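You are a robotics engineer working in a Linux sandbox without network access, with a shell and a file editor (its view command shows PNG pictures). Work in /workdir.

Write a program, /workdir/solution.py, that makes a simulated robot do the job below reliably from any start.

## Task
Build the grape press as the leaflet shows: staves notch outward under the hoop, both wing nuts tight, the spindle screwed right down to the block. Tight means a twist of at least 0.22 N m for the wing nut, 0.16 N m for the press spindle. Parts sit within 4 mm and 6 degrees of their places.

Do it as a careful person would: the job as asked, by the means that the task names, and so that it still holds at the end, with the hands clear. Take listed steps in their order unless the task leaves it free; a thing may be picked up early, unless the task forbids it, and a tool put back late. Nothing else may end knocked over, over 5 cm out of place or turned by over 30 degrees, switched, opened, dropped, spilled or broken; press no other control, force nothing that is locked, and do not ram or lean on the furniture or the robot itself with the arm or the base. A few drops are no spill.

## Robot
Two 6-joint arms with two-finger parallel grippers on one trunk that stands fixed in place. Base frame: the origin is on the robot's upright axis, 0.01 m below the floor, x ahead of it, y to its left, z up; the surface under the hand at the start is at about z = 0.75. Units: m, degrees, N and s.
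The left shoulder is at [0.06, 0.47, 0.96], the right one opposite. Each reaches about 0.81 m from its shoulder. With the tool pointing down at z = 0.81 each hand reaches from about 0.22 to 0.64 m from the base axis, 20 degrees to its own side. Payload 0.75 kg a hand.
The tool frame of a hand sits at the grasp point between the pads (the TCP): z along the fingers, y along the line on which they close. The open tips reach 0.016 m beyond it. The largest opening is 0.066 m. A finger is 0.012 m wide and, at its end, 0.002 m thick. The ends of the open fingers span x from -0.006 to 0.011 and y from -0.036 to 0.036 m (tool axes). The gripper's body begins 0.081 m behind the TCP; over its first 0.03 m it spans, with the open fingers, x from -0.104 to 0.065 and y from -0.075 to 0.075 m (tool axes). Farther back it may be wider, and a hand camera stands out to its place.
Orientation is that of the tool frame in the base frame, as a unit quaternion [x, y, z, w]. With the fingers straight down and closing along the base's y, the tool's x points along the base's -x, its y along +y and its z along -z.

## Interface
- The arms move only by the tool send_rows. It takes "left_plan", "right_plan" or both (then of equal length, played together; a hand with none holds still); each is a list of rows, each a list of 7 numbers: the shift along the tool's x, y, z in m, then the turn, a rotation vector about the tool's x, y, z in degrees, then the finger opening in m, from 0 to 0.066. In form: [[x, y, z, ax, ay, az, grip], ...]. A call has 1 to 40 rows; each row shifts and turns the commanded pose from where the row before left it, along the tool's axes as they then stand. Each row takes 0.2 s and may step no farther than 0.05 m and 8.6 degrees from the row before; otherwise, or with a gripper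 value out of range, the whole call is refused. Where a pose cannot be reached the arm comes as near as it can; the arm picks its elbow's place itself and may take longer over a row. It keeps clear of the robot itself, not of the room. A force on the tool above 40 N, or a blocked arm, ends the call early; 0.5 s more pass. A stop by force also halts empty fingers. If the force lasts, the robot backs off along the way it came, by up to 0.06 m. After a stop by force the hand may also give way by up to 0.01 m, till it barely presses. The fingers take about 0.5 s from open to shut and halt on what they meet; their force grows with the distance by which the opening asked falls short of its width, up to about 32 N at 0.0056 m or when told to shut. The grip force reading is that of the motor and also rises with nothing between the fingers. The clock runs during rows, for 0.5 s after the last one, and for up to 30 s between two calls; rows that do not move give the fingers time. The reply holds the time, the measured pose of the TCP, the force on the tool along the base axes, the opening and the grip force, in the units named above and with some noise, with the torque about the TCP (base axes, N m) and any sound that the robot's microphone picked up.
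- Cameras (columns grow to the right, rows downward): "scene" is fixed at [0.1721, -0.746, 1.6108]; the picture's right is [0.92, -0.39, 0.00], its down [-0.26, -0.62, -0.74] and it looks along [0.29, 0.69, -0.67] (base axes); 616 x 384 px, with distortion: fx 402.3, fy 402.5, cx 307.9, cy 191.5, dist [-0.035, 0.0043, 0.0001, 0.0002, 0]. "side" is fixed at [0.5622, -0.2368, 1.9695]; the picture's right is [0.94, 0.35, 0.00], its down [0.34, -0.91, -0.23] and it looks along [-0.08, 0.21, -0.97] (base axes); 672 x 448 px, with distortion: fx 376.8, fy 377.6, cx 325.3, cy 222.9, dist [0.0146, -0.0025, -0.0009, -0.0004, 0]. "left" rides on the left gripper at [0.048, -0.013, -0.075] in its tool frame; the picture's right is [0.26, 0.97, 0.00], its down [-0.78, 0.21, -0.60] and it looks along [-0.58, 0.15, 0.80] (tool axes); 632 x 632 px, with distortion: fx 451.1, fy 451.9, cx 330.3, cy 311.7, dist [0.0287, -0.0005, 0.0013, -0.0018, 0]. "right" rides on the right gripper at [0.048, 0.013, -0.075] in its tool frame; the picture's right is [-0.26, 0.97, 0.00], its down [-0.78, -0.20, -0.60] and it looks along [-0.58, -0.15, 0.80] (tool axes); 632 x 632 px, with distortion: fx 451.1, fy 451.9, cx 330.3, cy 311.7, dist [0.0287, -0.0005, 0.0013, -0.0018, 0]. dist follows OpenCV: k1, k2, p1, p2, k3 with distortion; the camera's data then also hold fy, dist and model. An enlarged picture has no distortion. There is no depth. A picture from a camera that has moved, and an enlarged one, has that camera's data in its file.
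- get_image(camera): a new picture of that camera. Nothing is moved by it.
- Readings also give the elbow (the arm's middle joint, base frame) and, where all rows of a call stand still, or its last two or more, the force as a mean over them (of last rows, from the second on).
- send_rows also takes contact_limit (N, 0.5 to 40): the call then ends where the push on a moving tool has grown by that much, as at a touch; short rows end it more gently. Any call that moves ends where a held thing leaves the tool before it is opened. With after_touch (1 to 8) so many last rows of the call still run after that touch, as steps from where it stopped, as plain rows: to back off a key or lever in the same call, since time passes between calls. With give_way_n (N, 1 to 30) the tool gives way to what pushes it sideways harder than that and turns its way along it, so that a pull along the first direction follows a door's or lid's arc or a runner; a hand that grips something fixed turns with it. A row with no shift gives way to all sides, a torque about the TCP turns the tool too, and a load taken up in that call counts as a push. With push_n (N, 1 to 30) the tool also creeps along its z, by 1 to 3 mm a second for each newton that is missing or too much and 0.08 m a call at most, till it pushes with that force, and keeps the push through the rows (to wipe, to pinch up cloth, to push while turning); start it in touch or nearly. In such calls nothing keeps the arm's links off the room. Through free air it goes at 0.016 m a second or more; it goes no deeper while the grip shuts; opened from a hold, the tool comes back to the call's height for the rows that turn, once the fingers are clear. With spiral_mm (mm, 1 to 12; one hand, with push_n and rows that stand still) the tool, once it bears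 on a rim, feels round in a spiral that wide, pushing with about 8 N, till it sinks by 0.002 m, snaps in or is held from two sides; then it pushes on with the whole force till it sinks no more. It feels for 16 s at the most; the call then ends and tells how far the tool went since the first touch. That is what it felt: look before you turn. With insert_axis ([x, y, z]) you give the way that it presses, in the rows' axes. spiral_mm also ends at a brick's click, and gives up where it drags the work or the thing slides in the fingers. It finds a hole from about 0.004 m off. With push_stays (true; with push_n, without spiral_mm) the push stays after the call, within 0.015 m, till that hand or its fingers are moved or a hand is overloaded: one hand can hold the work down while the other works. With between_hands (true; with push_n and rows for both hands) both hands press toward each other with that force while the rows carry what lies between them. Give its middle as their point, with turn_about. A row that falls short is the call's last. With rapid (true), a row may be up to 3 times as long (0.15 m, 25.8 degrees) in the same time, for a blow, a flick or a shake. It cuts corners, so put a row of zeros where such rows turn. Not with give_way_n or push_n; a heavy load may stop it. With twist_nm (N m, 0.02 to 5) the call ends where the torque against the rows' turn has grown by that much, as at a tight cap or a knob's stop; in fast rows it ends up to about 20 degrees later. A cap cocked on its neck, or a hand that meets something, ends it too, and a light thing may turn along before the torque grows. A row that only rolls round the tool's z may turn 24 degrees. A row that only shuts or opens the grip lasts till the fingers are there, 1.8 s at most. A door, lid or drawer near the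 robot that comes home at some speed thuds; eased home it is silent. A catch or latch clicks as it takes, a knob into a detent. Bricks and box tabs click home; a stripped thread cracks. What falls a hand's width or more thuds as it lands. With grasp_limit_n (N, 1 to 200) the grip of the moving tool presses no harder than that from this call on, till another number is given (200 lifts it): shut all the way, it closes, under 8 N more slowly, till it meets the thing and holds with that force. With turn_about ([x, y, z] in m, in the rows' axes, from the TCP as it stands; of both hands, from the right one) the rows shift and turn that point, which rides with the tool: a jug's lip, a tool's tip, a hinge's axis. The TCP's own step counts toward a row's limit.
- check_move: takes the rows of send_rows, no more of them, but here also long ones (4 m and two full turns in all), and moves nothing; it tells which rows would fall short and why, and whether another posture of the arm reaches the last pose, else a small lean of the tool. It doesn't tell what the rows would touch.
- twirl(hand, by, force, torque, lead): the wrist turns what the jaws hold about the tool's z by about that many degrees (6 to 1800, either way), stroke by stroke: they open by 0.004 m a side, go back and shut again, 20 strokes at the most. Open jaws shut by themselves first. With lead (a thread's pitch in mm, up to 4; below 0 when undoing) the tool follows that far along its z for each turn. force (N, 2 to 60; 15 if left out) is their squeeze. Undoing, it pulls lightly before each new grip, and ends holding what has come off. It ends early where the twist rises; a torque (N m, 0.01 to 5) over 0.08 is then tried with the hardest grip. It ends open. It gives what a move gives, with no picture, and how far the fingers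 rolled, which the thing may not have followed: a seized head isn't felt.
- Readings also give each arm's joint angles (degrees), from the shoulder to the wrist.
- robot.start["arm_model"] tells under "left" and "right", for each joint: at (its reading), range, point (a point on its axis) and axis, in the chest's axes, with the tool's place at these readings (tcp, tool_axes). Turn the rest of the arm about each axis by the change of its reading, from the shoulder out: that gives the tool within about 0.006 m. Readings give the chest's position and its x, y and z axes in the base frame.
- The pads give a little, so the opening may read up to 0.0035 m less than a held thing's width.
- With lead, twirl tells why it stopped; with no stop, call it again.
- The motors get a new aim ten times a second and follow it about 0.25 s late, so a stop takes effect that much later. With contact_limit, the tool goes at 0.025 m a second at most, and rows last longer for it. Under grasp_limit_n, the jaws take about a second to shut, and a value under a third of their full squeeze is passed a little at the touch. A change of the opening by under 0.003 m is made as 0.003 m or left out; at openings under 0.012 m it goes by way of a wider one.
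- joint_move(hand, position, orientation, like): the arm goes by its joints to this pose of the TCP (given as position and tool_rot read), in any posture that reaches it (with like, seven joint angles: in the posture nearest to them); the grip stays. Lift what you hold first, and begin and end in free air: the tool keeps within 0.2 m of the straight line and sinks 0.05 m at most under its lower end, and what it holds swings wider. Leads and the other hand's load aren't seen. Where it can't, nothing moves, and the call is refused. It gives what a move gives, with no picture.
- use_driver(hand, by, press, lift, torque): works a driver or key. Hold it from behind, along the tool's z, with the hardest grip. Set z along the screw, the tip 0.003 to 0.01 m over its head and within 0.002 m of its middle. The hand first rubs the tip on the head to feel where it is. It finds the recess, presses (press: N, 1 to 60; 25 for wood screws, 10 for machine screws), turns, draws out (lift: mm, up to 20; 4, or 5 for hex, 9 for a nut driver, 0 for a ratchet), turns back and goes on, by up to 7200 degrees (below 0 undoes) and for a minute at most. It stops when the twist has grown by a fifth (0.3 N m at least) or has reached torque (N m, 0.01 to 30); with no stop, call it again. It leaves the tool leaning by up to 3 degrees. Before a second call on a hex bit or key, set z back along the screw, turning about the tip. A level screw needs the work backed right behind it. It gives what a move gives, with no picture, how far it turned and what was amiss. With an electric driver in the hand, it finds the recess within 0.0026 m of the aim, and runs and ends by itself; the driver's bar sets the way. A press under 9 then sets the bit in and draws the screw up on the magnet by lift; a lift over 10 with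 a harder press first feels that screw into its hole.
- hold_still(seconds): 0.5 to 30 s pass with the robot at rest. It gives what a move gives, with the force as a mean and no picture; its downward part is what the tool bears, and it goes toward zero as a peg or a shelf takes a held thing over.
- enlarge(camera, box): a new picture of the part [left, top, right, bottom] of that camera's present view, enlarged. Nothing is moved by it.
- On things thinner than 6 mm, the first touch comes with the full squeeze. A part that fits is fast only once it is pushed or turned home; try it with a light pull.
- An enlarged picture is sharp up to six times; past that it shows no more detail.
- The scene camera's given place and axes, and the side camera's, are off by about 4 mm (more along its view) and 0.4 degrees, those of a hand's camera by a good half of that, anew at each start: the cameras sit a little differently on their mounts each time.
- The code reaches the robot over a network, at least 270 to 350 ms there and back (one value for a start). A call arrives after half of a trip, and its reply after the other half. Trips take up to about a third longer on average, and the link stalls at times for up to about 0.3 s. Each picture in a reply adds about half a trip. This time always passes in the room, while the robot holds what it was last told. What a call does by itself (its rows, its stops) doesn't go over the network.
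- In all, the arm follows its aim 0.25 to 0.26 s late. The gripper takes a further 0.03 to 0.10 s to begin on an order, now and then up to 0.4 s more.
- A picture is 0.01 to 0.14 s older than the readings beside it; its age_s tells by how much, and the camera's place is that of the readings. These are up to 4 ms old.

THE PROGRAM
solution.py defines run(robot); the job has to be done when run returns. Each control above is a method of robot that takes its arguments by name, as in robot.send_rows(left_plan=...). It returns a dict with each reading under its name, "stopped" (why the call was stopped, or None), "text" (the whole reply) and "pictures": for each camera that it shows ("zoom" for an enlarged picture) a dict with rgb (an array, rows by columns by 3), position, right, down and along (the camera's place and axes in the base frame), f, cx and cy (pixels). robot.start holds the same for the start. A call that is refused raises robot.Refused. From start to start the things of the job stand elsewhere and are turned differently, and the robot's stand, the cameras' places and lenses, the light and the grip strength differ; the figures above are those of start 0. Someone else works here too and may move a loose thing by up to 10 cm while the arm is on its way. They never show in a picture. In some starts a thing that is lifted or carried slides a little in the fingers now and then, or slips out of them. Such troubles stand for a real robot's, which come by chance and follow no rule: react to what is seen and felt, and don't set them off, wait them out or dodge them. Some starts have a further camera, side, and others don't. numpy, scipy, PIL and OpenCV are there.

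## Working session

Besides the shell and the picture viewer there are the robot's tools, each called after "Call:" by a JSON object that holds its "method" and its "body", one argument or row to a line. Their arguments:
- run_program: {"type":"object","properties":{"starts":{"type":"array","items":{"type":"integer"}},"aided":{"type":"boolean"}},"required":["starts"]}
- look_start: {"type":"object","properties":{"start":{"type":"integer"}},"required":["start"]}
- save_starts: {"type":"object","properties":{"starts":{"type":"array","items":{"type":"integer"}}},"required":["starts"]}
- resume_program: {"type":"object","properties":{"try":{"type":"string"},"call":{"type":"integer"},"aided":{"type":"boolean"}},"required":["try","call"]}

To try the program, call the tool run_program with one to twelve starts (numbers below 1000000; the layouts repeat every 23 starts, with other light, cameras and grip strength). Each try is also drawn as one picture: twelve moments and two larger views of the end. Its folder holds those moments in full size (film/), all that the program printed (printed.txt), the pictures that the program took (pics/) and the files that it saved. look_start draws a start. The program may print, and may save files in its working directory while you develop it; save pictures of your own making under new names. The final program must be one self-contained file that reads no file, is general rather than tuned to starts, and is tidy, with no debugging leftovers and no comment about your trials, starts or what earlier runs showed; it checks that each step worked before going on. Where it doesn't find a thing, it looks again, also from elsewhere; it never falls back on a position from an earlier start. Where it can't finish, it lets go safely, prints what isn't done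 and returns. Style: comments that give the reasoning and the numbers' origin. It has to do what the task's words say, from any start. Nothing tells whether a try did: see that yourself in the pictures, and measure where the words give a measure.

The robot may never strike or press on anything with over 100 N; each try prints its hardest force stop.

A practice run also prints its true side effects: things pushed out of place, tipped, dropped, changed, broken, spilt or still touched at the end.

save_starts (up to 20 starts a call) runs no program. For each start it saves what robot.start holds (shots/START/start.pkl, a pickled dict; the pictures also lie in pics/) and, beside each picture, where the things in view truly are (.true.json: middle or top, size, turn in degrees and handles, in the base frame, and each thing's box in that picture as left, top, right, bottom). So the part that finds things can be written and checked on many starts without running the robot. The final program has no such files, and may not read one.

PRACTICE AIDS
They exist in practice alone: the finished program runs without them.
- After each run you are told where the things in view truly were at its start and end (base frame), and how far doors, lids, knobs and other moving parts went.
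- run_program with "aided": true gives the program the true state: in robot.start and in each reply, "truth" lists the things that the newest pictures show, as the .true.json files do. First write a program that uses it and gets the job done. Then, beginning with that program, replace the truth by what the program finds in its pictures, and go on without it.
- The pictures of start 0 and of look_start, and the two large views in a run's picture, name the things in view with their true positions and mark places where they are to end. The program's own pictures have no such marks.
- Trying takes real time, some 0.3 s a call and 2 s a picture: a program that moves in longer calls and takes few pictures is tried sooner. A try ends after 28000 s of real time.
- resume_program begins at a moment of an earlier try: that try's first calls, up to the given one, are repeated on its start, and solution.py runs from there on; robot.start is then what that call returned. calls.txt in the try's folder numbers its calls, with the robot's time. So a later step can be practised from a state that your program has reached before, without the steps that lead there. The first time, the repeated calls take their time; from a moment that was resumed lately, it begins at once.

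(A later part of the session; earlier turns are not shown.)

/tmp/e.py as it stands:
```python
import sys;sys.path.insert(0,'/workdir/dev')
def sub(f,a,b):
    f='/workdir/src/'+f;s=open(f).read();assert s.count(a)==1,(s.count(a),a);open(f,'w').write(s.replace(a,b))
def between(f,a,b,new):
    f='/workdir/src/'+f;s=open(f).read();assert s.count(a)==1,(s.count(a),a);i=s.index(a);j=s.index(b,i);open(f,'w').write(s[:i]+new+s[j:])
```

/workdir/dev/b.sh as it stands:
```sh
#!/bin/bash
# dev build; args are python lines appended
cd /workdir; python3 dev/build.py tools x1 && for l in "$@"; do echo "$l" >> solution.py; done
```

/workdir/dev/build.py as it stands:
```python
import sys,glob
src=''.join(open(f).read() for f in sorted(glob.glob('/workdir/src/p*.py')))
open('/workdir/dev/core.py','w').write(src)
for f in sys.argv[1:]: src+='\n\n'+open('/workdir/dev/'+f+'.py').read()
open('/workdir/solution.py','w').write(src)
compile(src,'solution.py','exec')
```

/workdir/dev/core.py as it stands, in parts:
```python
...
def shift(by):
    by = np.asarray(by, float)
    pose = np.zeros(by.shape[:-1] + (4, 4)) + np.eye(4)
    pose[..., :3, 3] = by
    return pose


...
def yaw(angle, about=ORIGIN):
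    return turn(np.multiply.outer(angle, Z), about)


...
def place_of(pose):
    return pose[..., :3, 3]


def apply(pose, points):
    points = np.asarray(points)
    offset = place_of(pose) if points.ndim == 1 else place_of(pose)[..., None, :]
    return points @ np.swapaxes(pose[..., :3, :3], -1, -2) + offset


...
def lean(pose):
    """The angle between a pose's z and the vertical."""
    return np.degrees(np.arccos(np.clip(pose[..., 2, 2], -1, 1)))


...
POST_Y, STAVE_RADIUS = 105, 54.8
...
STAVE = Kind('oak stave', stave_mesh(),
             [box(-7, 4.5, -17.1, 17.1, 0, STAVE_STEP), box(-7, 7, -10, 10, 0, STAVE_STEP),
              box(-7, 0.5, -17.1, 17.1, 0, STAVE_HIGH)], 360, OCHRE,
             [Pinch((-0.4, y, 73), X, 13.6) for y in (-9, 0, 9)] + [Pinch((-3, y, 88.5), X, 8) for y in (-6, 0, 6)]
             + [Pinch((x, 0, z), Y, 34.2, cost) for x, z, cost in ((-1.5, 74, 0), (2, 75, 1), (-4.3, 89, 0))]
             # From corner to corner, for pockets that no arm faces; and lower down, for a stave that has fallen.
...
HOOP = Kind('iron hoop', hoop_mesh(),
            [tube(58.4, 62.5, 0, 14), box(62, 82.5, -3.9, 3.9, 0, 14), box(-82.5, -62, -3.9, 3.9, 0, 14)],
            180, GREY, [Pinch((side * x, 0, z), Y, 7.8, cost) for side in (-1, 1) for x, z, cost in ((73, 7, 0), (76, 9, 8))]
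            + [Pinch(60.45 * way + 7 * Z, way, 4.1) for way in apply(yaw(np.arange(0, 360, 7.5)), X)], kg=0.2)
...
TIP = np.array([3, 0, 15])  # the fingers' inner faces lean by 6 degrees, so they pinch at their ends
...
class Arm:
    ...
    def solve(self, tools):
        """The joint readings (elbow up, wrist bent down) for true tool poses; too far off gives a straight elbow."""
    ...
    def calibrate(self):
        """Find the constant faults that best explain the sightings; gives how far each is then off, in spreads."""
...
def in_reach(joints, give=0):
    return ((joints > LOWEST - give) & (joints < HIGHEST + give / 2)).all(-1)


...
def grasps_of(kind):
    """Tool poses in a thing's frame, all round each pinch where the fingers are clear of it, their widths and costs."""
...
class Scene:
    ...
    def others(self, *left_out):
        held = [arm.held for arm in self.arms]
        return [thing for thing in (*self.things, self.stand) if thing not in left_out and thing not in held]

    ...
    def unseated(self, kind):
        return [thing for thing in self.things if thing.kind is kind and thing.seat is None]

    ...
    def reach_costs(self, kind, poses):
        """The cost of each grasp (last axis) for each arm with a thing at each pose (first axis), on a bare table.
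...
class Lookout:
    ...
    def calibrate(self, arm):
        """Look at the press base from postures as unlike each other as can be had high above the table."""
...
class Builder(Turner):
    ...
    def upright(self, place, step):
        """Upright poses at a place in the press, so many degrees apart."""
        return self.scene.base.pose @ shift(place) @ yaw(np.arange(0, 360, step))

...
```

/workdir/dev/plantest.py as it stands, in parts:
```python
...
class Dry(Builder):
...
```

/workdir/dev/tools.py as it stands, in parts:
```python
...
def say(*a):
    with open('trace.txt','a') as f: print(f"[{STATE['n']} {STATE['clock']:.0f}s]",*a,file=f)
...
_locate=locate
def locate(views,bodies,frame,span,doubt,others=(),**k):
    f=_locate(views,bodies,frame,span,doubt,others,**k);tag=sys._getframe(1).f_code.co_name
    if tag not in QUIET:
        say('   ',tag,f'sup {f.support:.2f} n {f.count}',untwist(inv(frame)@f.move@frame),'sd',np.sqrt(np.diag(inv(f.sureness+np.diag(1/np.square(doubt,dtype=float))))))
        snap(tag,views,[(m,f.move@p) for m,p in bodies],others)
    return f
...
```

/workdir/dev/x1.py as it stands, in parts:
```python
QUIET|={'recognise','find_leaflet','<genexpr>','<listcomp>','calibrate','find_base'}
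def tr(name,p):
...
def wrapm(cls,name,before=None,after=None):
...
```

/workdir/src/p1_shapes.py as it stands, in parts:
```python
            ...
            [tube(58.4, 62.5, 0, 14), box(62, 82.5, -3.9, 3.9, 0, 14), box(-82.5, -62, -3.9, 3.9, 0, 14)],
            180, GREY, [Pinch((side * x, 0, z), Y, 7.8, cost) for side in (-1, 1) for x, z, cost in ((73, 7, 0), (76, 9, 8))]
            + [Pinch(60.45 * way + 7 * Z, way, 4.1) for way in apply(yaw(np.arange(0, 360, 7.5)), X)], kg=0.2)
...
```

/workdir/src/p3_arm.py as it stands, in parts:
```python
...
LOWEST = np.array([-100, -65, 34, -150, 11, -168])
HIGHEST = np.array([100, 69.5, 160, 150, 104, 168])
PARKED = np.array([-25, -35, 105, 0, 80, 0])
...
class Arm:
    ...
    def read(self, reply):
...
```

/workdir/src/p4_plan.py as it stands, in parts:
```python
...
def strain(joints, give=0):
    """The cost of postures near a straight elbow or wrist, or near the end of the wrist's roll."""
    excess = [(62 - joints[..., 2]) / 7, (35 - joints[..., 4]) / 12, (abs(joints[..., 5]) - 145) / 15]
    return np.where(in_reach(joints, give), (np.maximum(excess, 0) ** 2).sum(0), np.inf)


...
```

```bash
cd /workdir; cat > dev/t2.py <<'E'
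from plantest import *
for seed in (1,2,7):
  j=Dry(26,seed);scene=j.scene;P=scene.base.pose
  for th,p in zip(scene.unseated(STAVE),j.upright(36*Z,45)@shift(STAVE_RADIUS*X)): th.pose=th.seat=p
  thing=hoop=scene.unseated(HOOP)[0];others=scene.others(hoop)
  grasps, widths, d = grasps_of(thing.kind)
  tips, angles = apply(thing.pose @ grasps, TIP), np.arange(-50, 51, 10)
  poses = shift(tips) @ yaw(angles)[:, None] @ shift(-tips) @ thing.pose
  arm=j.arms[1];T=poses@grasps;q=arm.solve(T);print(seed,arm.faults[6:12],np.isfinite(scene.reach_costs(HOOP,poses)).sum())
  for a,g in np.argwhere(in_reach(q,3)&(d>0)&(lean(T)>120)):
    hand=arm.hand(30);pts=apply(T[a,g],hand)
    print(angles[a],round(180-lean(T[a,g])),q[a,g].round(1),'tab',(pts[:,2].min()-scene.table).round(1))
E
dev/py t2.py
```

```text
1 [-0.44 -0.54 -0.75 -0.07  0.9   0.4 ] 0
-50 52 [ 34.7  70.2  45.8 -23.8  13.4  27.3] tab 4.1
-50 55 [ 34.8  69.6  48.7 -35.6   9.4  39.2] tab 4.0
-50 55 [  34.8   69.3   50.2  -40.5    8.4 -135.8] tab -23.8
-50 52 [  34.8   69.8   47.7  -26.5   12.1 -149.9] tab -17.1
-50 50 [  34.7   70.4   44.7  -18.7   16.5 -157.6] tab -10.3
-40 50 [ 31.8  70.9  42.7  13.9  17.5 -17. ] tab 4.1
-40 52 [ 31.8  70.   46.1  19.6  12.7 -22.7] tab 4.1
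-40 55 [ 31.7  69.5  48.9  30.2   8.5 -33.3] tab 4.0
-40 52 [ 31.7  69.6  48.   21.9  11.4 154.9] tab -17.1
-40 50 [ 31.8  70.3  45.   15.3  15.9 161.5] tab -10.3
-30 57 [ 28.6  71.   47.4  66.9  16.4 -76.5] tab 3.9
-30 60 [28.3 70.8 50.5 85.1 15.6 85. ] tab -37.1
-30 57 [28.5 70.8 48.7 70.6 16.  99.5] tab -30.5
2 [-0.24 -0.97  0.47 -0.39  1.4  -3.91] 0
-50 50 [ 34.6  70.9  41.6 -16.5  17.4  24.6] tab 4.1
-50 52 [ 34.6  70.   45.  -23.1  12.8  31.3] tab 4.1
-50 55 [ 34.7  69.5  47.8 -34.9   8.8  43.1] tab 4.0
-50 52 [  34.7   69.6   46.8  -25.8   11.5 -146. ] tab -17.1
-50 50 [  34.6   70.3   43.8  -18.1   15.9 -153.7] tab -10.3
-40 50 [ 31.8  70.8  41.8  14.5  17.  -13.1] tab 4.1
-40 52 [ 31.7  69.9  45.2  20.3  12.3 -18.9] tab 4.1
-40 55 [ 31.6  69.4  48.   31.    8.1 -29.6] tab 4.0
-40 52 [ 31.7  69.5  47.   22.7  10.9 158.7] tab -17.1
-40 50 [ 31.7  70.2  44.1  15.9  15.4 165.4] tab -10.3
-30 57 [ 28.5  70.9  46.4  67.3  16.  -72.3] tab 3.9
-30 60 [28.2 70.8 49.5 85.4 15.3 89.4] tab -37.1
-30 57 [ 28.4  70.8  47.8  71.   15.6 103.7] tab -30.5
-30 55 [ 28.6  71.   45.6  57.5  17.1 117.2] tab -23.8
7 [ 0.32 -0.12  0.69  2.85  1.87  1.05] 0
-50 50 [ 33.7  70.8  40.1 -19.9  17.6  19.5] tab 4.1
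-50 52 [ 33.8  69.8  43.6 -26.3  12.9  25.9] tab 4.1
-50 55 [ 33.8  69.2  46.5 -37.5   8.9  37.1] tab 4.0
-50 52 [  33.8   69.4   45.6  -28.9   11.6 -151.4] tab -17.1
-50 50 [  33.7   70.1   42.5  -21.5   16.  -158.8] tab -10.3
-40 50 [ 30.9  70.6  40.4  10.2  17.1 -17.2] tab 4.1
-40 52 [ 30.8  69.7  43.9  15.5  12.3 -22.5] tab 4.1
-40 52 [ 30.8  69.2  45.8  17.6  10.9 155.2] tab -17.1
-40 50 [ 30.9  70.   42.7  11.4  15.5 161.4] tab -10.3
-30 55 [ 27.8  71.   42.7  49.1  17.5 -62.6] tab 4.0
-30 57 [ 27.6  70.6  45.2  62.   15.6 -75.5] tab 3.9
-30 60 [27.4 70.4 48.4 80.2 14.7 86.1] tab -37.1
-30 57 [ 27.5  70.4  46.6  65.7  15.2 100.5] tab -30.5
-30 55 [ 27.7  70.7  44.3  52.4  16.8 113.8] tab -23.8
```

```bash
cd /workdir; cat > /tmp/a.py <<'E'
exec(open('/tmp/e.py').read())
sub('p3_arm.py','HIGHEST = np.array([100, 69.5,','HIGHEST = np.array([100, 70,')
sub('p1_shapes.py','(76, 9, 8)','(77, 9, 8)')
sub('p4_plan.py','''    """The cost of postures near a straight elbow or wrist, or near the end of the wrist's roll."""
    excess = [(62 - joints[..., 2]) / 7, (35 - joints[..., 4]) / 12, (abs(joints[..., 5]) - 145) / 15]
''','''    """The cost of postures near a straight elbow or wrist, or near the end of the shoulder's or the roll's range."""
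    _, shoulder, elbow, _, wrist, roll = np.moveaxis(joints, -1, 0)
    excess = [(shoulder - 66) / 2, (62 - elbow) / 7, (35 - wrist) / 12, (abs(roll) - 145) / 15]
''')
E
python3 /tmp/a.py; python3 dev/build.py; for s in 1 2 7; do dev/py plantest.py H $s 26; done; dev/b.sh "HASTY=False"
```

```text
26 [ 471. -295.] 3s hoR8~-40[e47][b3.7]
26 [ 471. -295.] 3s hoR8~-40[e46][b3.8]
26 [ 471. -295.] 3s hoR8~-40[e44][b3.8]
```

Call:
{"method": "run_program", "body": {
  "starts": [3,2,25,26,34,38,41],
  "aided": true
}}

```text
start 3: the program ran to its end; ended at 12 s after 6 calls; force stops 0; side effects: none; picture: runs/036_start3/film.png
truly, at the start (base frame, m): oak stave middle [0.429, 0.333, 0.782], turned -146.0 degrees; oak stave middle [0.299, 0.231, 0.782], turned -106.0 degrees; oak stave middle [0.4, 0.253, 0.782], turned 96.0 degrees; oak stave middle [0.456, 0.116, 0.782], turned 176.0 degrees; oak stave middle [0.573, 0.385, 0.782], turned -111.0 degrees; oak stave middle [0.555, 0.239, 0.782], turned 176.0 degrees; oak stave middle [0.551, 0.174, 0.782], turned 176.0 degrees; oak stave middle [0.546, 0.109, 0.782], turned 176.0 degrees; iron hoop middle [0.716, 0.203, 0.741], turned -13.0 degrees; pressing plate middle [0.624, -0.19, 0.755], turned 66.0 degrees; pressing block middle [0.598, -0.305, 0.777], turned 92.0 degrees; press beam middle [0.689, -0.507, 0.745], turned -106.0 degrees; wing nut middle [0.359, -0.27, 0.746], turned -50.0 degrees; wing nut middle [0.282, -0.554, 0.746], turned -12.0 degrees; press spindle middle [0.552, -0.46, 0.752], turned 86.0 degrees
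truly, at the end (base frame, m): oak stave middle [0.429, 0.333, 0.782], turned -146.0 degrees; oak stave middle [0.299, 0.231, 0.782], turned -106.0 degrees; oak stave middle [0.4, 0.253, 0.782], turned 96.0 degrees; oak stave middle [0.456, 0.116, 0.782], turned 176.0 degrees; oak stave middle [0.573, 0.385, 0.782], turned -111.0 degrees; oak stave middle [0.555, 0.239, 0.782], turned 176.0 degrees; oak stave middle [0.551, 0.174, 0.782], turned 176.0 degrees; oak stave middle [0.546, 0.109, 0.782], turned 176.0 degrees; iron hoop middle [0.716, 0.203, 0.741], turned -13.0 degrees; pressing plate middle [0.624, -0.19, 0.755], turned 66.0 degrees; pressing block middle [0.598, -0.305, 0.777], turned 92.0 degrees; press beam middle [0.689, -0.507, 0.745], turned -106.0 degrees; wing nut middle [0.359, -0.27, 0.746], turned -50.0 degrees; wing nut middle [0.282, -0.554, 0.746], turned -12.0 degrees; press spindle middle [0.552, -0.46, 0.752], turned 86.0 degrees
f.find_base()
    ~~~~~~~~~~~~~~^^
  File "solution.py", line 1344, in find_base
    pose, _ = likeliest(views, BASE, guesses, [200, 110, 0, 0, 0, 25], [200, 200, 8, 1, 1, 25], tries=6)
              ~~~~~~~~~^^^^^^^^^^^^^^^^^^^^^^^^^^^^^^^^^^^^^^^^^^^^^^^^^^^^^^^^^^^^^^^^^^^^^^^^^^^^^^^^^
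  File "solution.py", line 574, in likeliest
    fits = [locate(views, [(kind.mesh, guess)], guess, span, doubt, others, tries) for guess in guesses]
            ~~~~~~^^^^^^^^^^^^^^^^^^^^^^^^^^^^^^^^^^^^^^^^^^^^^^^^^^^^^^^^^^^^^^^^
TypeError: locate() takes from 5 to 6 positional arguments but 7 were given

start 2: the program ran to its end; ended at 11 s after 6 calls; force stops 0; side effects: none; picture: runs/036_start2/film.png
truly, at the start (base frame, m): oak stave middle [0.515, 0.287, 0.782], turned -28.0 degrees; oak stave middle [0.347, 0.28, 0.782], turned -132.0 degrees; oak stave middle [0.386, 0.158, 0.782], turned -136.0 degrees; oak stave middle [0.378, 0.058, 0.782], turned 10.0 degrees; oak stave middle [0.508, 0.395, 0.782], turned 32.0 degrees; oak stave middle [0.627, 0.202, 0.782], turned 173.0 degrees; oak stave middle [0.619, 0.138, 0.782], turned 173.0 degrees; oak stave middle [0.612, 0.073, 0.782], turned 173.0 degrees; iron hoop middle [0.75, 0.184, 0.741], turned -9.0 degrees; pressing plate middle [0.534, -0.617, 0.755], turned -76.0 degrees; pressing block middle [0.685, -0.336, 0.777], turned 119.0 degrees; press beam middle [0.766, -0.444, 0.745], turned -173.0 degrees; wing nut middle [0.446, -0.361, 0.746], turned -158.0 degrees; wing nut middle [0.405, -0.468, 0.746], turned -60.0 degrees; press spindle middle [0.522, -0.45, 0.751], turned -178.0 degrees
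truly, at the end (base frame, m): oak stave middle [0.515, 0.287, 0.782], turned -28.0 degrees; oak stave middle [0.347, 0.28, 0.782], turned -132.0 degrees; oak stave middle [0.386, 0.158, 0.782], turned -136.0 degrees; oak stave middle [0.378, 0.058, 0.782], turned 10.0 degrees; oak stave middle [0.508, 0.395, 0.782], turned 32.0 degrees; oak stave middle [0.627, 0.202, 0.782], turned 173.0 degrees; oak stave middle [0.619, 0.138, 0.782], turned 173.0 degrees; oak stave middle [0.612, 0.073, 0.782], turned 173.0 degrees; iron hoop middle [0.75, 0.184, 0.741], turned -9.0 degrees; pressing plate middle [0.534, -0.617, 0.755], turned -76.0 degrees; pressing block middle [0.685, -0.336, 0.777], turned 119.0 degrees; press beam middle [0.766, -0.444, 0.745], turned -173.0 degrees; wing nut middle [0.446, -0.361, 0.746], turned -158.0 degrees; wing nut middle [0.405, -0.468, 0.746], turned -60.0 degrees; press spindle middle [0.522, -0.45, 0.751], turned -178.0 degrees
f.find_base()
    ~~~~~~~~~~~~~~^^
  File "solution.py", line 1344, in find_base
    pose, _ = likeliest(views, BASE, guesses, [200, 110, 0, 0, 0, 25], [200, 200, 8, 1, 1, 25], tries=6)
              ~~~~~~~~~^^^^^^^^^^^^^^^^^^^^^^^^^^^^^^^^^^^^^^^^^^^^^^^^^^^^^^^^^^^^^^^^^^^^^^^^^^^^^^^^^
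  File "solution.py", line 574, in likeliest
    fits = [locate(views, [(kind.mesh, guess)], guess, span, doubt, others, tries) for guess in guesses]
            ~~~~~~^^^^^^^^^^^^^^^^^^^^^^^^^^^^^^^^^^^^^^^^^^^^^^^^^^^^^^^^^^^^^^^^
TypeError: locate() takes from 5 to 6 positional arguments but 7 were given

start 25: the program ran to its end; ended at 11 s after 6 calls; force stops 0; side effects: none; picture: runs/036_start25/film.png
truly, at the start (base frame, m): oak stave middle [0.489, 0.491, 0.792], turned -28.0 degrees; oak stave middle [0.321, 0.484, 0.792], turned -132.0 degrees; oak stave middle [0.36, 0.362, 0.792], turned -136.0 degrees; oak stave middle [0.352, 0.263, 0.792], turned 10.0 degrees; oak stave middle [0.482, 0.599, 0.792], turned 32.0 degrees; oak stave middle [0.601, 0.407, 0.792], turned 173.0 degrees; oak stave middle [0.593, 0.342, 0.792], turned 173.0 degrees; oak stave middle [0.585, 0.278, 0.792], turned 173.0 degrees; iron hoop middle [0.724, 0.388, 0.751], turned -9.0 degrees; pressing plate middle [0.508, -0.413, 0.765], turned -76.0 degrees; pressing block middle [0.659, -0.131, 0.787], turned 119.0 degrees; press beam middle [0.74, -0.239, 0.755], turned -173.0 degrees; wing nut middle [0.42, -0.157, 0.756], turned -158.0 degrees; wing nut middle [0.379, -0.263, 0.756], turned -60.0 degrees; press spindle middle [0.496, -0.246, 0.761], turned -178.0 degrees
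truly, at the end (base frame, m): oak stave middle [0.489, 0.491, 0.792], turned -28.0 degrees; oak stave middle [0.321, 0.484, 0.792], turned -132.0 degrees; oak stave middle [0.36, 0.362, 0.792], turned -136.0 degrees; oak stave middle [0.352, 0.263, 0.792], turned 10.0 degrees; oak stave middle [0.482, 0.599, 0.792], turned 32.0 degrees; oak stave middle [0.601, 0.407, 0.792], turned 173.0 degrees; oak stave middle [0.593, 0.342, 0.792], turned 173.0 degrees; oak stave middle [0.585, 0.278, 0.792], turned 173.0 degrees; iron hoop middle [0.724, 0.388, 0.751], turned -9.0 degrees; pressing plate middle [0.508, -0.413, 0.765], turned -76.0 degrees; pressing block middle [0.659, -0.131, 0.787], turned 119.0 degrees; press beam middle [0.74, -0.239, 0.755], turned -173.0 degrees; wing nut middle [0.42, -0.157, 0.756], turned -158.0 degrees; wing nut middle [0.379, -0.263, 0.756], turned -60.0 degrees; press spindle middle [0.496, -0.246, 0.761], turned -178.0 degrees
f.find_base()
    ~~~~~~~~~~~~~~^^
  File "solution.py", line 1344, in find_base
    pose, _ = likeliest(views, BASE, guesses, [200, 110, 0, 0, 0, 25], [200, 200, 8, 1, 1, 25], tries=6)
              ~~~~~~~~~^^^^^^^^^^^^^^^^^^^^^^^^^^^^^^^^^^^^^^^^^^^^^^^^^^^^^^^^^^^^^^^^^^^^^^^^^^^^^^^^^
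  File "solution.py", line 574, in likeliest
    fits = [locate(views, [(kind.mesh, guess)], guess, span, doubt, others, tries) for guess in guesses]
            ~~~~~~^^^^^^^^^^^^^^^^^^^^^^^^^^^^^^^^^^^^^^^^^^^^^^^^^^^^^^^^^^^^^^^^
TypeError: locate() takes from 5 to 6 positional arguments but 7 were given

start 26: the program ran to its end; ended at 9 s after 6 calls; force stops 0; side effects: none; picture: runs/036_start26/film.png
truly, at the start (base frame, m): oak stave middle [0.414, 0.134, 0.792], turned -146.0 degrees; oak stave middle [0.284, 0.032, 0.792], turned -106.0 degrees; oak stave middle [0.386, 0.054, 0.792], turned 96.0 degrees; oak stave middle [0.442, -0.084, 0.792], turned 176.0 degrees; oak stave middle [0.559, 0.186, 0.792], turned -111.0 degrees; oak stave middle [0.541, 0.039, 0.792], turned 176.0 degrees; oak stave middle [0.536, -0.025, 0.792], turned 176.0 degrees; oak stave middle [0.532, -0.09, 0.792], turned 176.0 degrees; iron hoop middle [0.702, 0.004, 0.751], turned -13.0 degrees; pressing plate middle [0.61, -0.389, 0.765], turned 66.0 degrees; pressing block middle [0.584, -0.504, 0.787], turned 92.0 degrees; press beam middle [0.675, -0.707, 0.755], turned -106.0 degrees; wing nut middle [0.345, -0.469, 0.756], turned -50.0 degrees; wing nut middle [0.268, -0.754, 0.756], turned -12.0 degrees; press spindle middle [0.538, -0.66, 0.762], turned 86.0 degrees; copper coil middle [0.492, 0.752, 0.805], turned -94.0 degrees
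truly, at the end (base frame, m): oak stave middle [0.414, 0.134, 0.792], turned -146.0 degrees; oak stave middle [0.284, 0.032, 0.792], turned -106.0 degrees; oak stave middle [0.386, 0.054, 0.792], turned 96.0 degrees; oak stave middle [0.442, -0.084, 0.792], turned 176.0 degrees; oak stave middle [0.559, 0.186, 0.792], turned -111.0 degrees; oak stave middle [0.541, 0.039, 0.792], turned 176.0 degrees; oak stave middle [0.536, -0.025, 0.792], turned 176.0 degrees; oak stave middle [0.532, -0.09, 0.792], turned 176.0 degrees; iron hoop middle [0.702, 0.004, 0.751], turned -13.0 degrees; pressing plate middle [0.61, -0.389, 0.765], turned 66.0 degrees; pressing block middle [0.584, -0.504, 0.787], turned 92.0 degrees; press beam middle [0.675, -0.707, 0.755], turned -106.0 degrees; wing nut middle [0.345, -0.469, 0.756], turned -50.0 degrees; wing nut middle [0.268, -0.754, 0.756], turned -12.0 degrees; press spindle middle [0.538, -0.66, 0.762], turned 86.0 degrees; copper coil middle [0.492, 0.752, 0.805], turned -94.0 degrees
f.find_base()
    ~~~~~~~~~~~~~~^^
  File "solution.py", line 1344, in find_base
    pose, _ = likeliest(views, BASE, guesses, [200, 110, 0, 0, 0, 25], [200, 200, 8, 1, 1, 25], tries=6)
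              ~~~~~~~~~^^^^^^^^^^^^^^^^^^^^^^^^^^^^^^^^^^^^^^^^^^^^^^^^^^^^^^^^^^^^^^^^^^^^^^^^^^^^^^^^^
  File "solution.py", line 574, in likeliest
    fits = [locate(views, [(kind.mesh, guess)], guess, span, doubt, others, tries) for guess in guesses]
            ~~~~~~^^^^^^^^^^^^^^^^^^^^^^^^^^^^^^^^^^^^^^^^^^^^^^^^^^^^^^^^^^^^^^^^
TypeError: locate() takes from 5 to 6 positional arguments but 7 were given

start 34: the program ran to its end; ended at 11 s after 6 calls; force stops 0; side effects: none; picture: runs/036_start34/film.png
truly, at the start (base frame, m): oak stave middle [0.37, 0.316, 0.788], turned -103.0 degrees; oak stave middle [0.459, 0.293, 0.788], turned 122.0 degrees; oak stave middle [0.373, 0.132, 0.788], turned -55.0 degrees; oak stave middle [0.545, 0.125, 0.788], turned 19.0 degrees; oak stave middle [0.585, 0.376, 0.788], turned -177.0 degrees; oak stave middle [0.589, 0.311, 0.788], turned -177.0 degrees; oak stave middle [0.593, 0.247, 0.788], turned -177.0 degrees; oak stave middle [0.612, 0.118, 0.788], turned -118.0 degrees; iron hoop middle [0.721, 0.313, 0.748], turned -8.0 degrees; pressing plate middle [0.411, -0.178, 0.761], turned -59.0 degrees; pressing block middle [0.635, -0.223, 0.783], turned -50.0 degrees; press beam middle [0.74, -0.252, 0.752], turned -83.0 degrees; wing nut middle [0.433, -0.38, 0.752], turned 152.0 degrees; wing nut middle [0.462, -0.45, 0.752], turned -63.0 degrees; press spindle middle [0.676, -0.371, 0.757], turned -56.0 degrees; copper coil middle [0.449, 1.012, 0.802], turned -87.0 degrees
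truly, at the end (base frame, m): oak stave middle [0.37, 0.316, 0.788], turned -103.0 degrees; oak stave middle [0.459, 0.293, 0.788], turned 122.0 degrees; oak stave middle [0.373, 0.132, 0.788], turned -55.0 degrees; oak stave middle [0.545, 0.125, 0.788], turned 19.0 degrees; oak stave middle [0.585, 0.376, 0.788], turned -177.0 degrees; oak stave middle [0.589, 0.311, 0.788], turned -177.0 degrees; oak stave middle [0.593, 0.247, 0.788], turned -177.0 degrees; oak stave middle [0.612, 0.118, 0.788], turned -118.0 degrees; iron hoop middle [0.721, 0.313, 0.748], turned -8.0 degrees; pressing plate middle [0.411, -0.178, 0.761], turned -59.0 degrees; pressing block middle [0.635, -0.223, 0.783], turned -50.0 degrees; press beam middle [0.74, -0.252, 0.752], turned -83.0 degrees; wing nut middle [0.433, -0.38, 0.752], turned 152.0 degrees; wing nut middle [0.462, -0.45, 0.752], turned -63.0 degrees; press spindle middle [0.676, -0.371, 0.757], turned -56.0 degrees
f.find_base()
    ~~~~~~~~~~~~~~^^
  File "solution.py", line 1344, in find_base
    pose, _ = likeliest(views, BASE, guesses, [200, 110, 0, 0, 0, 25], [200, 200, 8, 1, 1, 25], tries=6)
              ~~~~~~~~~^^^^^^^^^^^^^^^^^^^^^^^^^^^^^^^^^^^^^^^^^^^^^^^^^^^^^^^^^^^^^^^^^^^^^^^^^^^^^^^^^
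  File "solution.py", line 574, in likeliest
    fits = [locate(views, [(kind.mesh, guess)], guess, span, doubt, others, tries) for guess in guesses]
            ~~~~~~^^^^^^^^^^^^^^^^^^^^^^^^^^^^^^^^^^^^^^^^^^^^^^^^^^^^^^^^^^^^^^^^
TypeError: locate() takes from 5 to 6 positional arguments but 7 were given

start 38: the program ran to its end; ended at 11 s after 6 calls; force stops 0; side effects: none; picture: runs/036_start38/film.png
truly, at the start (base frame, m): oak stave middle [0.367, 0.232, 0.786], turned 96.0 degrees; oak stave middle [0.522, 0.309, 0.786], turned 178.0 degrees; oak stave middle [0.37, 0.18, 0.786], turned -179.0 degrees; oak stave middle [0.303, 0.064, 0.786], turned -111.0 degrees; oak stave middle [0.596, 0.407, 0.786], turned 88.0 degrees; oak stave middle [0.612, 0.306, 0.786], turned 178.0 degrees; oak stave middle [0.61, 0.241, 0.786], turned 178.0 degrees; oak stave middle [0.548, 0.112, 0.786], turned 58.0 degrees; iron hoop middle [0.721, 0.295, 0.746], turned 17.0 degrees; pressing plate middle [0.512, -0.232, 0.759], turned 17.0 degrees; pressing block middle [0.619, -0.293, 0.781], turned 162.0 degrees; press beam middle [0.764, -0.451, 0.75], turned 81.0 degrees; wing nut middle [0.349, -0.427, 0.75], turned -152.0 degrees; wing nut middle [0.596, -0.455, 0.75], turned -118.0 degrees; press spindle middle [0.544, -0.362, 0.756], turned -87.0 degrees; copper coil middle [0.532, 1.016, 0.8], turned -92.0 degrees
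truly, at the end (base frame, m): oak stave middle [0.367, 0.232, 0.786], turned 96.0 degrees; oak stave middle [0.522, 0.309, 0.786], turned 178.0 degrees; oak stave middle [0.37, 0.18, 0.786], turned -179.0 degrees; oak stave middle [0.303, 0.064, 0.786], turned -111.0 degrees; oak stave middle [0.596, 0.407, 0.786], turned 88.0 degrees; oak stave middle [0.612, 0.306, 0.786], turned 178.0 degrees; oak stave middle [0.61, 0.241, 0.786], turned 178.0 degrees; oak stave middle [0.548, 0.112, 0.786], turned 58.0 degrees; iron hoop middle [0.721, 0.295, 0.746], turned 17.0 degrees; pressing plate middle [0.512, -0.232, 0.759], turned 17.0 degrees; pressing block middle [0.619, -0.293, 0.781], turned 162.0 degrees; press beam middle [0.764, -0.451, 0.75], turned 81.0 degrees; wing nut middle [0.349, -0.427, 0.75], turned -152.0 degrees; wing nut middle [0.596, -0.455, 0.75], turned -118.0 degrees; press spindle middle [0.544, -0.362, 0.756], turned -87.0 degrees
f.find_base()
    ~~~~~~~~~~~~~~^^
  File "solution.py", line 1344, in find_base
    pose, _ = likeliest(views, BASE, guesses, [200, 110, 0, 0, 0, 25], [200, 200, 8, 1, 1, 25], tries=6)
              ~~~~~~~~~^^^^^^^^^^^^^^^^^^^^^^^^^^^^^^^^^^^^^^^^^^^^^^^^^^^^^^^^^^^^^^^^^^^^^^^^^^^^^^^^^
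  File "solution.py", line 574, in likeliest
    fits = [locate(views, [(kind.mesh, guess)], guess, span, doubt, others, tries) for guess in guesses]
            ~~~~~~^^^^^^^^^^^^^^^^^^^^^^^^^^^^^^^^^^^^^^^^^^^^^^^^^^^^^^^^^^^^^^^^
TypeError: locate() takes from 5 to 6 positional arguments but 7 were given

start 41: the program ran to its end; ended at 11 s after 6 calls; force stops 0; side effects: none; picture: runs/036_start41/film.png
truly, at the start (base frame, m): oak stave middle [0.38, 0.432, 0.793], turned 82.0 degrees; oak stave middle [0.419, 0.32, 0.793], turned 104.0 degrees; oak stave middle [0.467, 0.23, 0.793], turned -174.0 degrees; oak stave middle [0.507, 0.124, 0.793], turned -54.0 degrees; oak stave middle [0.496, 0.469, 0.793], turned -46.0 degrees; oak stave middle [0.55, 0.304, 0.793], turned -174.0 degrees; oak stave middle [0.556, 0.239, 0.793], turned -174.0 degrees; oak stave middle [0.562, 0.174, 0.793], turned -174.0 degrees; iron hoop middle [0.703, 0.204, 0.752], turned -31.0 degrees; pressing plate middle [0.343, -0.348, 0.766], turned -67.0 degrees; pressing block middle [0.529, -0.259, 0.788], turned -95.0 degrees; press beam middle [0.566, -0.524, 0.756], turned -71.0 degrees; wing nut middle [0.429, -0.294, 0.757], turned 111.0 degrees; wing nut middle [0.481, -0.46, 0.757], turned 112.0 degrees; press spindle middle [0.673, -0.307, 0.763], turned 123.0 degrees
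truly, at the end (base frame, m): oak stave middle [0.38, 0.432, 0.793], turned 82.0 degrees; oak stave middle [0.419, 0.32, 0.793], turned 104.0 degrees; oak stave middle [0.467, 0.23, 0.793], turned -174.0 degrees; oak stave middle [0.507, 0.124, 0.793], turned -54.0 degrees; oak stave middle [0.496, 0.469, 0.793], turned -46.0 degrees; oak stave middle [0.55, 0.304, 0.793], turned -174.0 degrees; oak stave middle [0.556, 0.239, 0.793], turned -174.0 degrees; oak stave middle [0.562, 0.174, 0.793], turned -174.0 degrees; iron hoop middle [0.703, 0.204, 0.752], turned -31.0 degrees; pressing plate middle [0.343, -0.348, 0.766], turned -67.0 degrees; pressing block middle [0.529, -0.259, 0.788], turned -95.0 degrees; press beam middle [0.566, -0.524, 0.756], turned -71.0 degrees; wing nut middle [0.429, -0.294, 0.757], turned 111.0 degrees; wing nut middle [0.481, -0.46, 0.757], turned 112.0 degrees; press spindle middle [0.673, -0.307, 0.763], turned 123.0 degrees
f.find_base()
    ~~~~~~~~~~~~~~^^
  File "solution.py", line 1344, in find_base
    pose, _ = likeliest(views, BASE, guesses, [200, 110, 0, 0, 0, 25], [200, 200, 8, 1, 1, 25], tries=6)
              ~~~~~~~~~^^^^^^^^^^^^^^^^^^^^^^^^^^^^^^^^^^^^^^^^^^^^^^^^^^^^^^^^^^^^^^^^^^^^^^^^^^^^^^^^^
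  File "solution.py", line 574, in likeliest
    fits = [locate(views, [(kind.mesh, guess)], guess, span, doubt, others, tries) for guess in guesses]
            ~~~~~~^^^^^^^^^^^^^^^^^^^^^^^^^^^^^^^^^^^^^^^^^^^^^^^^^^^^^^^^^^^^^^^^
TypeError: locate() takes from 5 to 6 positional arguments but 7 were given
```

```bash
cd /workdir; sed -i 's/^def locate(views,bodies,frame,span,doubt,others=(),\*\*k):/def locate(views,bodies,frame,span,doubt,others=(),*a,**k):/; s/f=_locate(views,bodies,frame,span,doubt,others,\*\*k)/f=_locate(views,bodies,frame,span,doubt,others,*a,**k)/' dev/tools.py; sed -i "s/^QUIET|={'recognise',/QUIET|={'likeliest','recognise',/" dev/x1.py; cat >> dev/x1.py <<'E'
_likeliest=likeliest
def likeliest(v,kind,*a,**k):
    r=_likeliest(v,kind,*a,**k);say('likeliest',kind.name,len(v),place_of(r[0]),round(r[1].support,2));return r
wrapm(Lookout,'calibrate',after=lambda r,n,s,arm:say('CALIB',arm.name,len(arm.sightings),arm.calibrate(),arm.faults))
E
dev/b.sh "HASTY=False" "STOP='pressing plate'"; rm -rf runs/036_*
```

```text
(no output)
```

Call:
{"method": "run_program", "body": {
  "starts": [26],
  "aided": true
}}

```text
start 26: the program ran to its end; ended at 265 s after 135 calls; force stops 0; side effects: none; picture: runs/037_start26/film.png
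truly, at the start (base frame, m): oak stave middle [0.414, 0.134, 0.792], turned -146.0 degrees; oak stave middle [0.284, 0.032, 0.792], turned -106.0 degrees; oak stave middle [0.386, 0.054, 0.792], turned 96.0 degrees; oak stave middle [0.442, -0.084, 0.792], turned 176.0 degrees; oak stave middle [0.559, 0.186, 0.792], turned -111.0 degrees; oak stave middle [0.541, 0.039, 0.792], turned 176.0 degrees; oak stave middle [0.536, -0.025, 0.792], turned 176.0 degrees; oak stave middle [0.532, -0.09, 0.792], turned 176.0 degrees; iron hoop middle [0.702, 0.004, 0.751], turned -13.0 degrees; pressing plate middle [0.61, -0.389, 0.765], turned 66.0 degrees; pressing block middle [0.584, -0.504, 0.787], turned 92.0 degrees; press beam middle [0.675, -0.707, 0.755], turned -106.0 degrees; wing nut middle [0.345, -0.469, 0.756], turned -50.0 degrees; wing nut middle [0.268, -0.754, 0.756], turned -12.0 degrees; press spindle middle [0.538, -0.66, 0.762], turned 86.0 degrees; copper coil middle [0.492, 0.752, 0.805], turned -94.0 degrees
truly, at the end (base frame, m): oak stave middle [0.414, 0.134, 0.792], turned -146.0 degrees; oak stave middle [0.284, 0.032, 0.792], turned -106.0 degrees; oak stave middle [0.386, 0.054, 0.792], turned 96.0 degrees; oak stave middle [0.442, -0.084, 0.792], turned 176.0 degrees; oak stave middle [0.559, 0.186, 0.792], turned -111.0 degrees; oak stave middle [0.541, 0.039, 0.792], turned 176.0 degrees; oak stave middle [0.536, -0.025, 0.792], turned 176.0 degrees; oak stave middle [0.532, -0.09, 0.792], turned 176.0 degrees; iron hoop middle [0.702, 0.004, 0.751], turned -13.0 degrees; pressing plate middle [0.473, -0.298, 0.819], turned 169.0 degrees; pressing block middle [0.584, -0.504, 0.787], turned 92.0 degrees; press beam middle [0.675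, -0.707, 0.755], turned -106.0 degrees; wing nut middle [0.345, -0.469, 0.756], turned -50.0 degrees; wing nut middle [0.268, -0.754, 0.756], turned -12.0 degrees; press spindle middle [0.538, -0.66, 0.762], turned 86.0 degrees
Stopped: dev stop. Not done: the plate, the staves, the hoop, the block, the beam, the wing nuts, the spindle.
```

```bash
cd /workdir; grep -vE "settle|oak stave" runs/037_start26/trace.txt | cut -c1-220 | head -40; dev/b.sh "HASTY=False"
```

```text
[6 8s] likeliest press base 2 [ 478.4 -304.2  746.1] 0.59
[8 8s] likeliest press base 2 [ 477.2 -304.9  746. ] 0.53
[28 54s] CALIB left 9 [2.1 4.  1.8 2.4 0.9 1.4 1.  3.5 2.4] [13.6 -5.9  3.6  0.1 -0.2 -0.3  0.1 -0.1  0.6 -1.3  1.8  1.1  0.5 -2.6  0.7 -0.1 -0.  -0. ]
[49 105s] CALIB right 9 [3.1 2.4 1.7 2.9 1.8 1.4 0.8 2.  2.6] [ 6.4 -5.5  1.  -0.1 -0.   0.2  0.1 -0.1  0.2 -0.8 -0.1  2.1 -1.3  1.5 -1.8 -0.2 -0.1 -0. ]
[101 184s] likeliest leaflet 36 [ 699.1 -320.2  751. ] 0.73
[101 184s] searched True MB 615
[101 184s] STOCK 52 cpu 148
[101 184s]       leaflet [222.4   0.4   5.    0.5   0.1] 
[101 184s]       stave rack [   0.1  310.3   -0.3    0.  -180. ] 
[101 184s]       iron hoop [207.4 319.    0.9   0.8  81.2] 
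[101 184s]       pressing plate [144.2 -80.1   0.3   0.1   4.1] 
[101 184s]       press beam [ 232.  -392.3    0.5    0.2  168.6] 
[101 184s]       spindle holder [  55.  -345.    -0.5    0.     0.1] 
[101 184s]       pressing block [ 126.3 -196.7    0.1    0.1    4.3] 
[101 184s]       wing nut [-114.7 -178.9   -0.1    0.   134.1] 
[101 184s]       wing nut [-170.7 -468.1   -0.1    0.1   -7.2] 
[101 184s]       press spindle [  91.  -313.1    5.4   74.6    0.8] 
[101 184s] CKPT found real 273 cpu 148
[107 224s] inspected pressing plate [144.8 -80.1   0.8   0.2   5.9]
[107 224s] TAKE pressing plate right 24 swivel 0 [ 0.  0. 28.] tilt 23 cost 0.2 final True at [144.8 -80.1   0.8   0.2   5.9] ([0.61, -0.389, 0.765], 66.0, 0, [0.744, 0.786])
[110 230s]     check_place sup 0.74 n 237 [-0.2  0.2 -0.3  0.1  0.1 -1.9] sd [0.  0.1 0.1 0.1 0.1 0.8]
[112 232s]     check_place sup 0.84 n 265 [-0.2 -0.   0.2  0.   0.  -1.4] sd [0.  0.  0.  0.1 0.1 0.5]
[114 235s]    grip 0 gap 22.8
[116 237s]     check_hold sup 0.80 n 215 [-0.8  0.  -0.3  0.3  0.   0.4] sd [0.  0.  0.1 0.2 0.1 0.4]
[116 237s]     check_hold sup 0.80 n 219 [-0.8  0.  -0.3  0.8  0.1  1.7] sd [0.  0.  0.1 0.2 0.1 0.5]
[116 237s] PUT pressing plate [ -0.    0.   53.6   0.  105. ] gap 22.8
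[121 244s]     check_hold sup 0.55 n 478 [ 0.3  0.2  0.9 -0.3 -1.4  0.6] sd [0.  0.  0.1 0.2 0.2 0.4]
[121 244s]     check_hold sup 0.61 n 470 [ 0.6  0.2  0.6 -0.3  0.2  0.3] sd [0.  0.  0.1 0.3 0.1 0.7]
[124 251s]    lower [-0.1 -2.2 -0.2 -0.4  0.  -0.3]
[127 251s]     check_hold sup 0.57 n 466 [ 0.1 -0.3 -0.7 -0.4 -0.   0.6] sd [0.  0.1 0.1 0.2 0.1 0.5]
[127 251s]     check_hold sup 0.59 n 457 [ 0.1 -0.3 -0.7  0.2  0.   2.5] sd [0.  0.1 0.1 0.3 0.1 0.7]
[127 251s]    misfit [2.  0.4 0.4 0. ]
[127 251s] put True 11
[129 256s]    grip 38.3 gap 38.6
[133 258s] LEFT [  1.4   0.7  54.    0.2 105.7]
[133 258s] CKPT pressing plate real 327 cpu 151
[135 265s] END real 330 cpu 151
```

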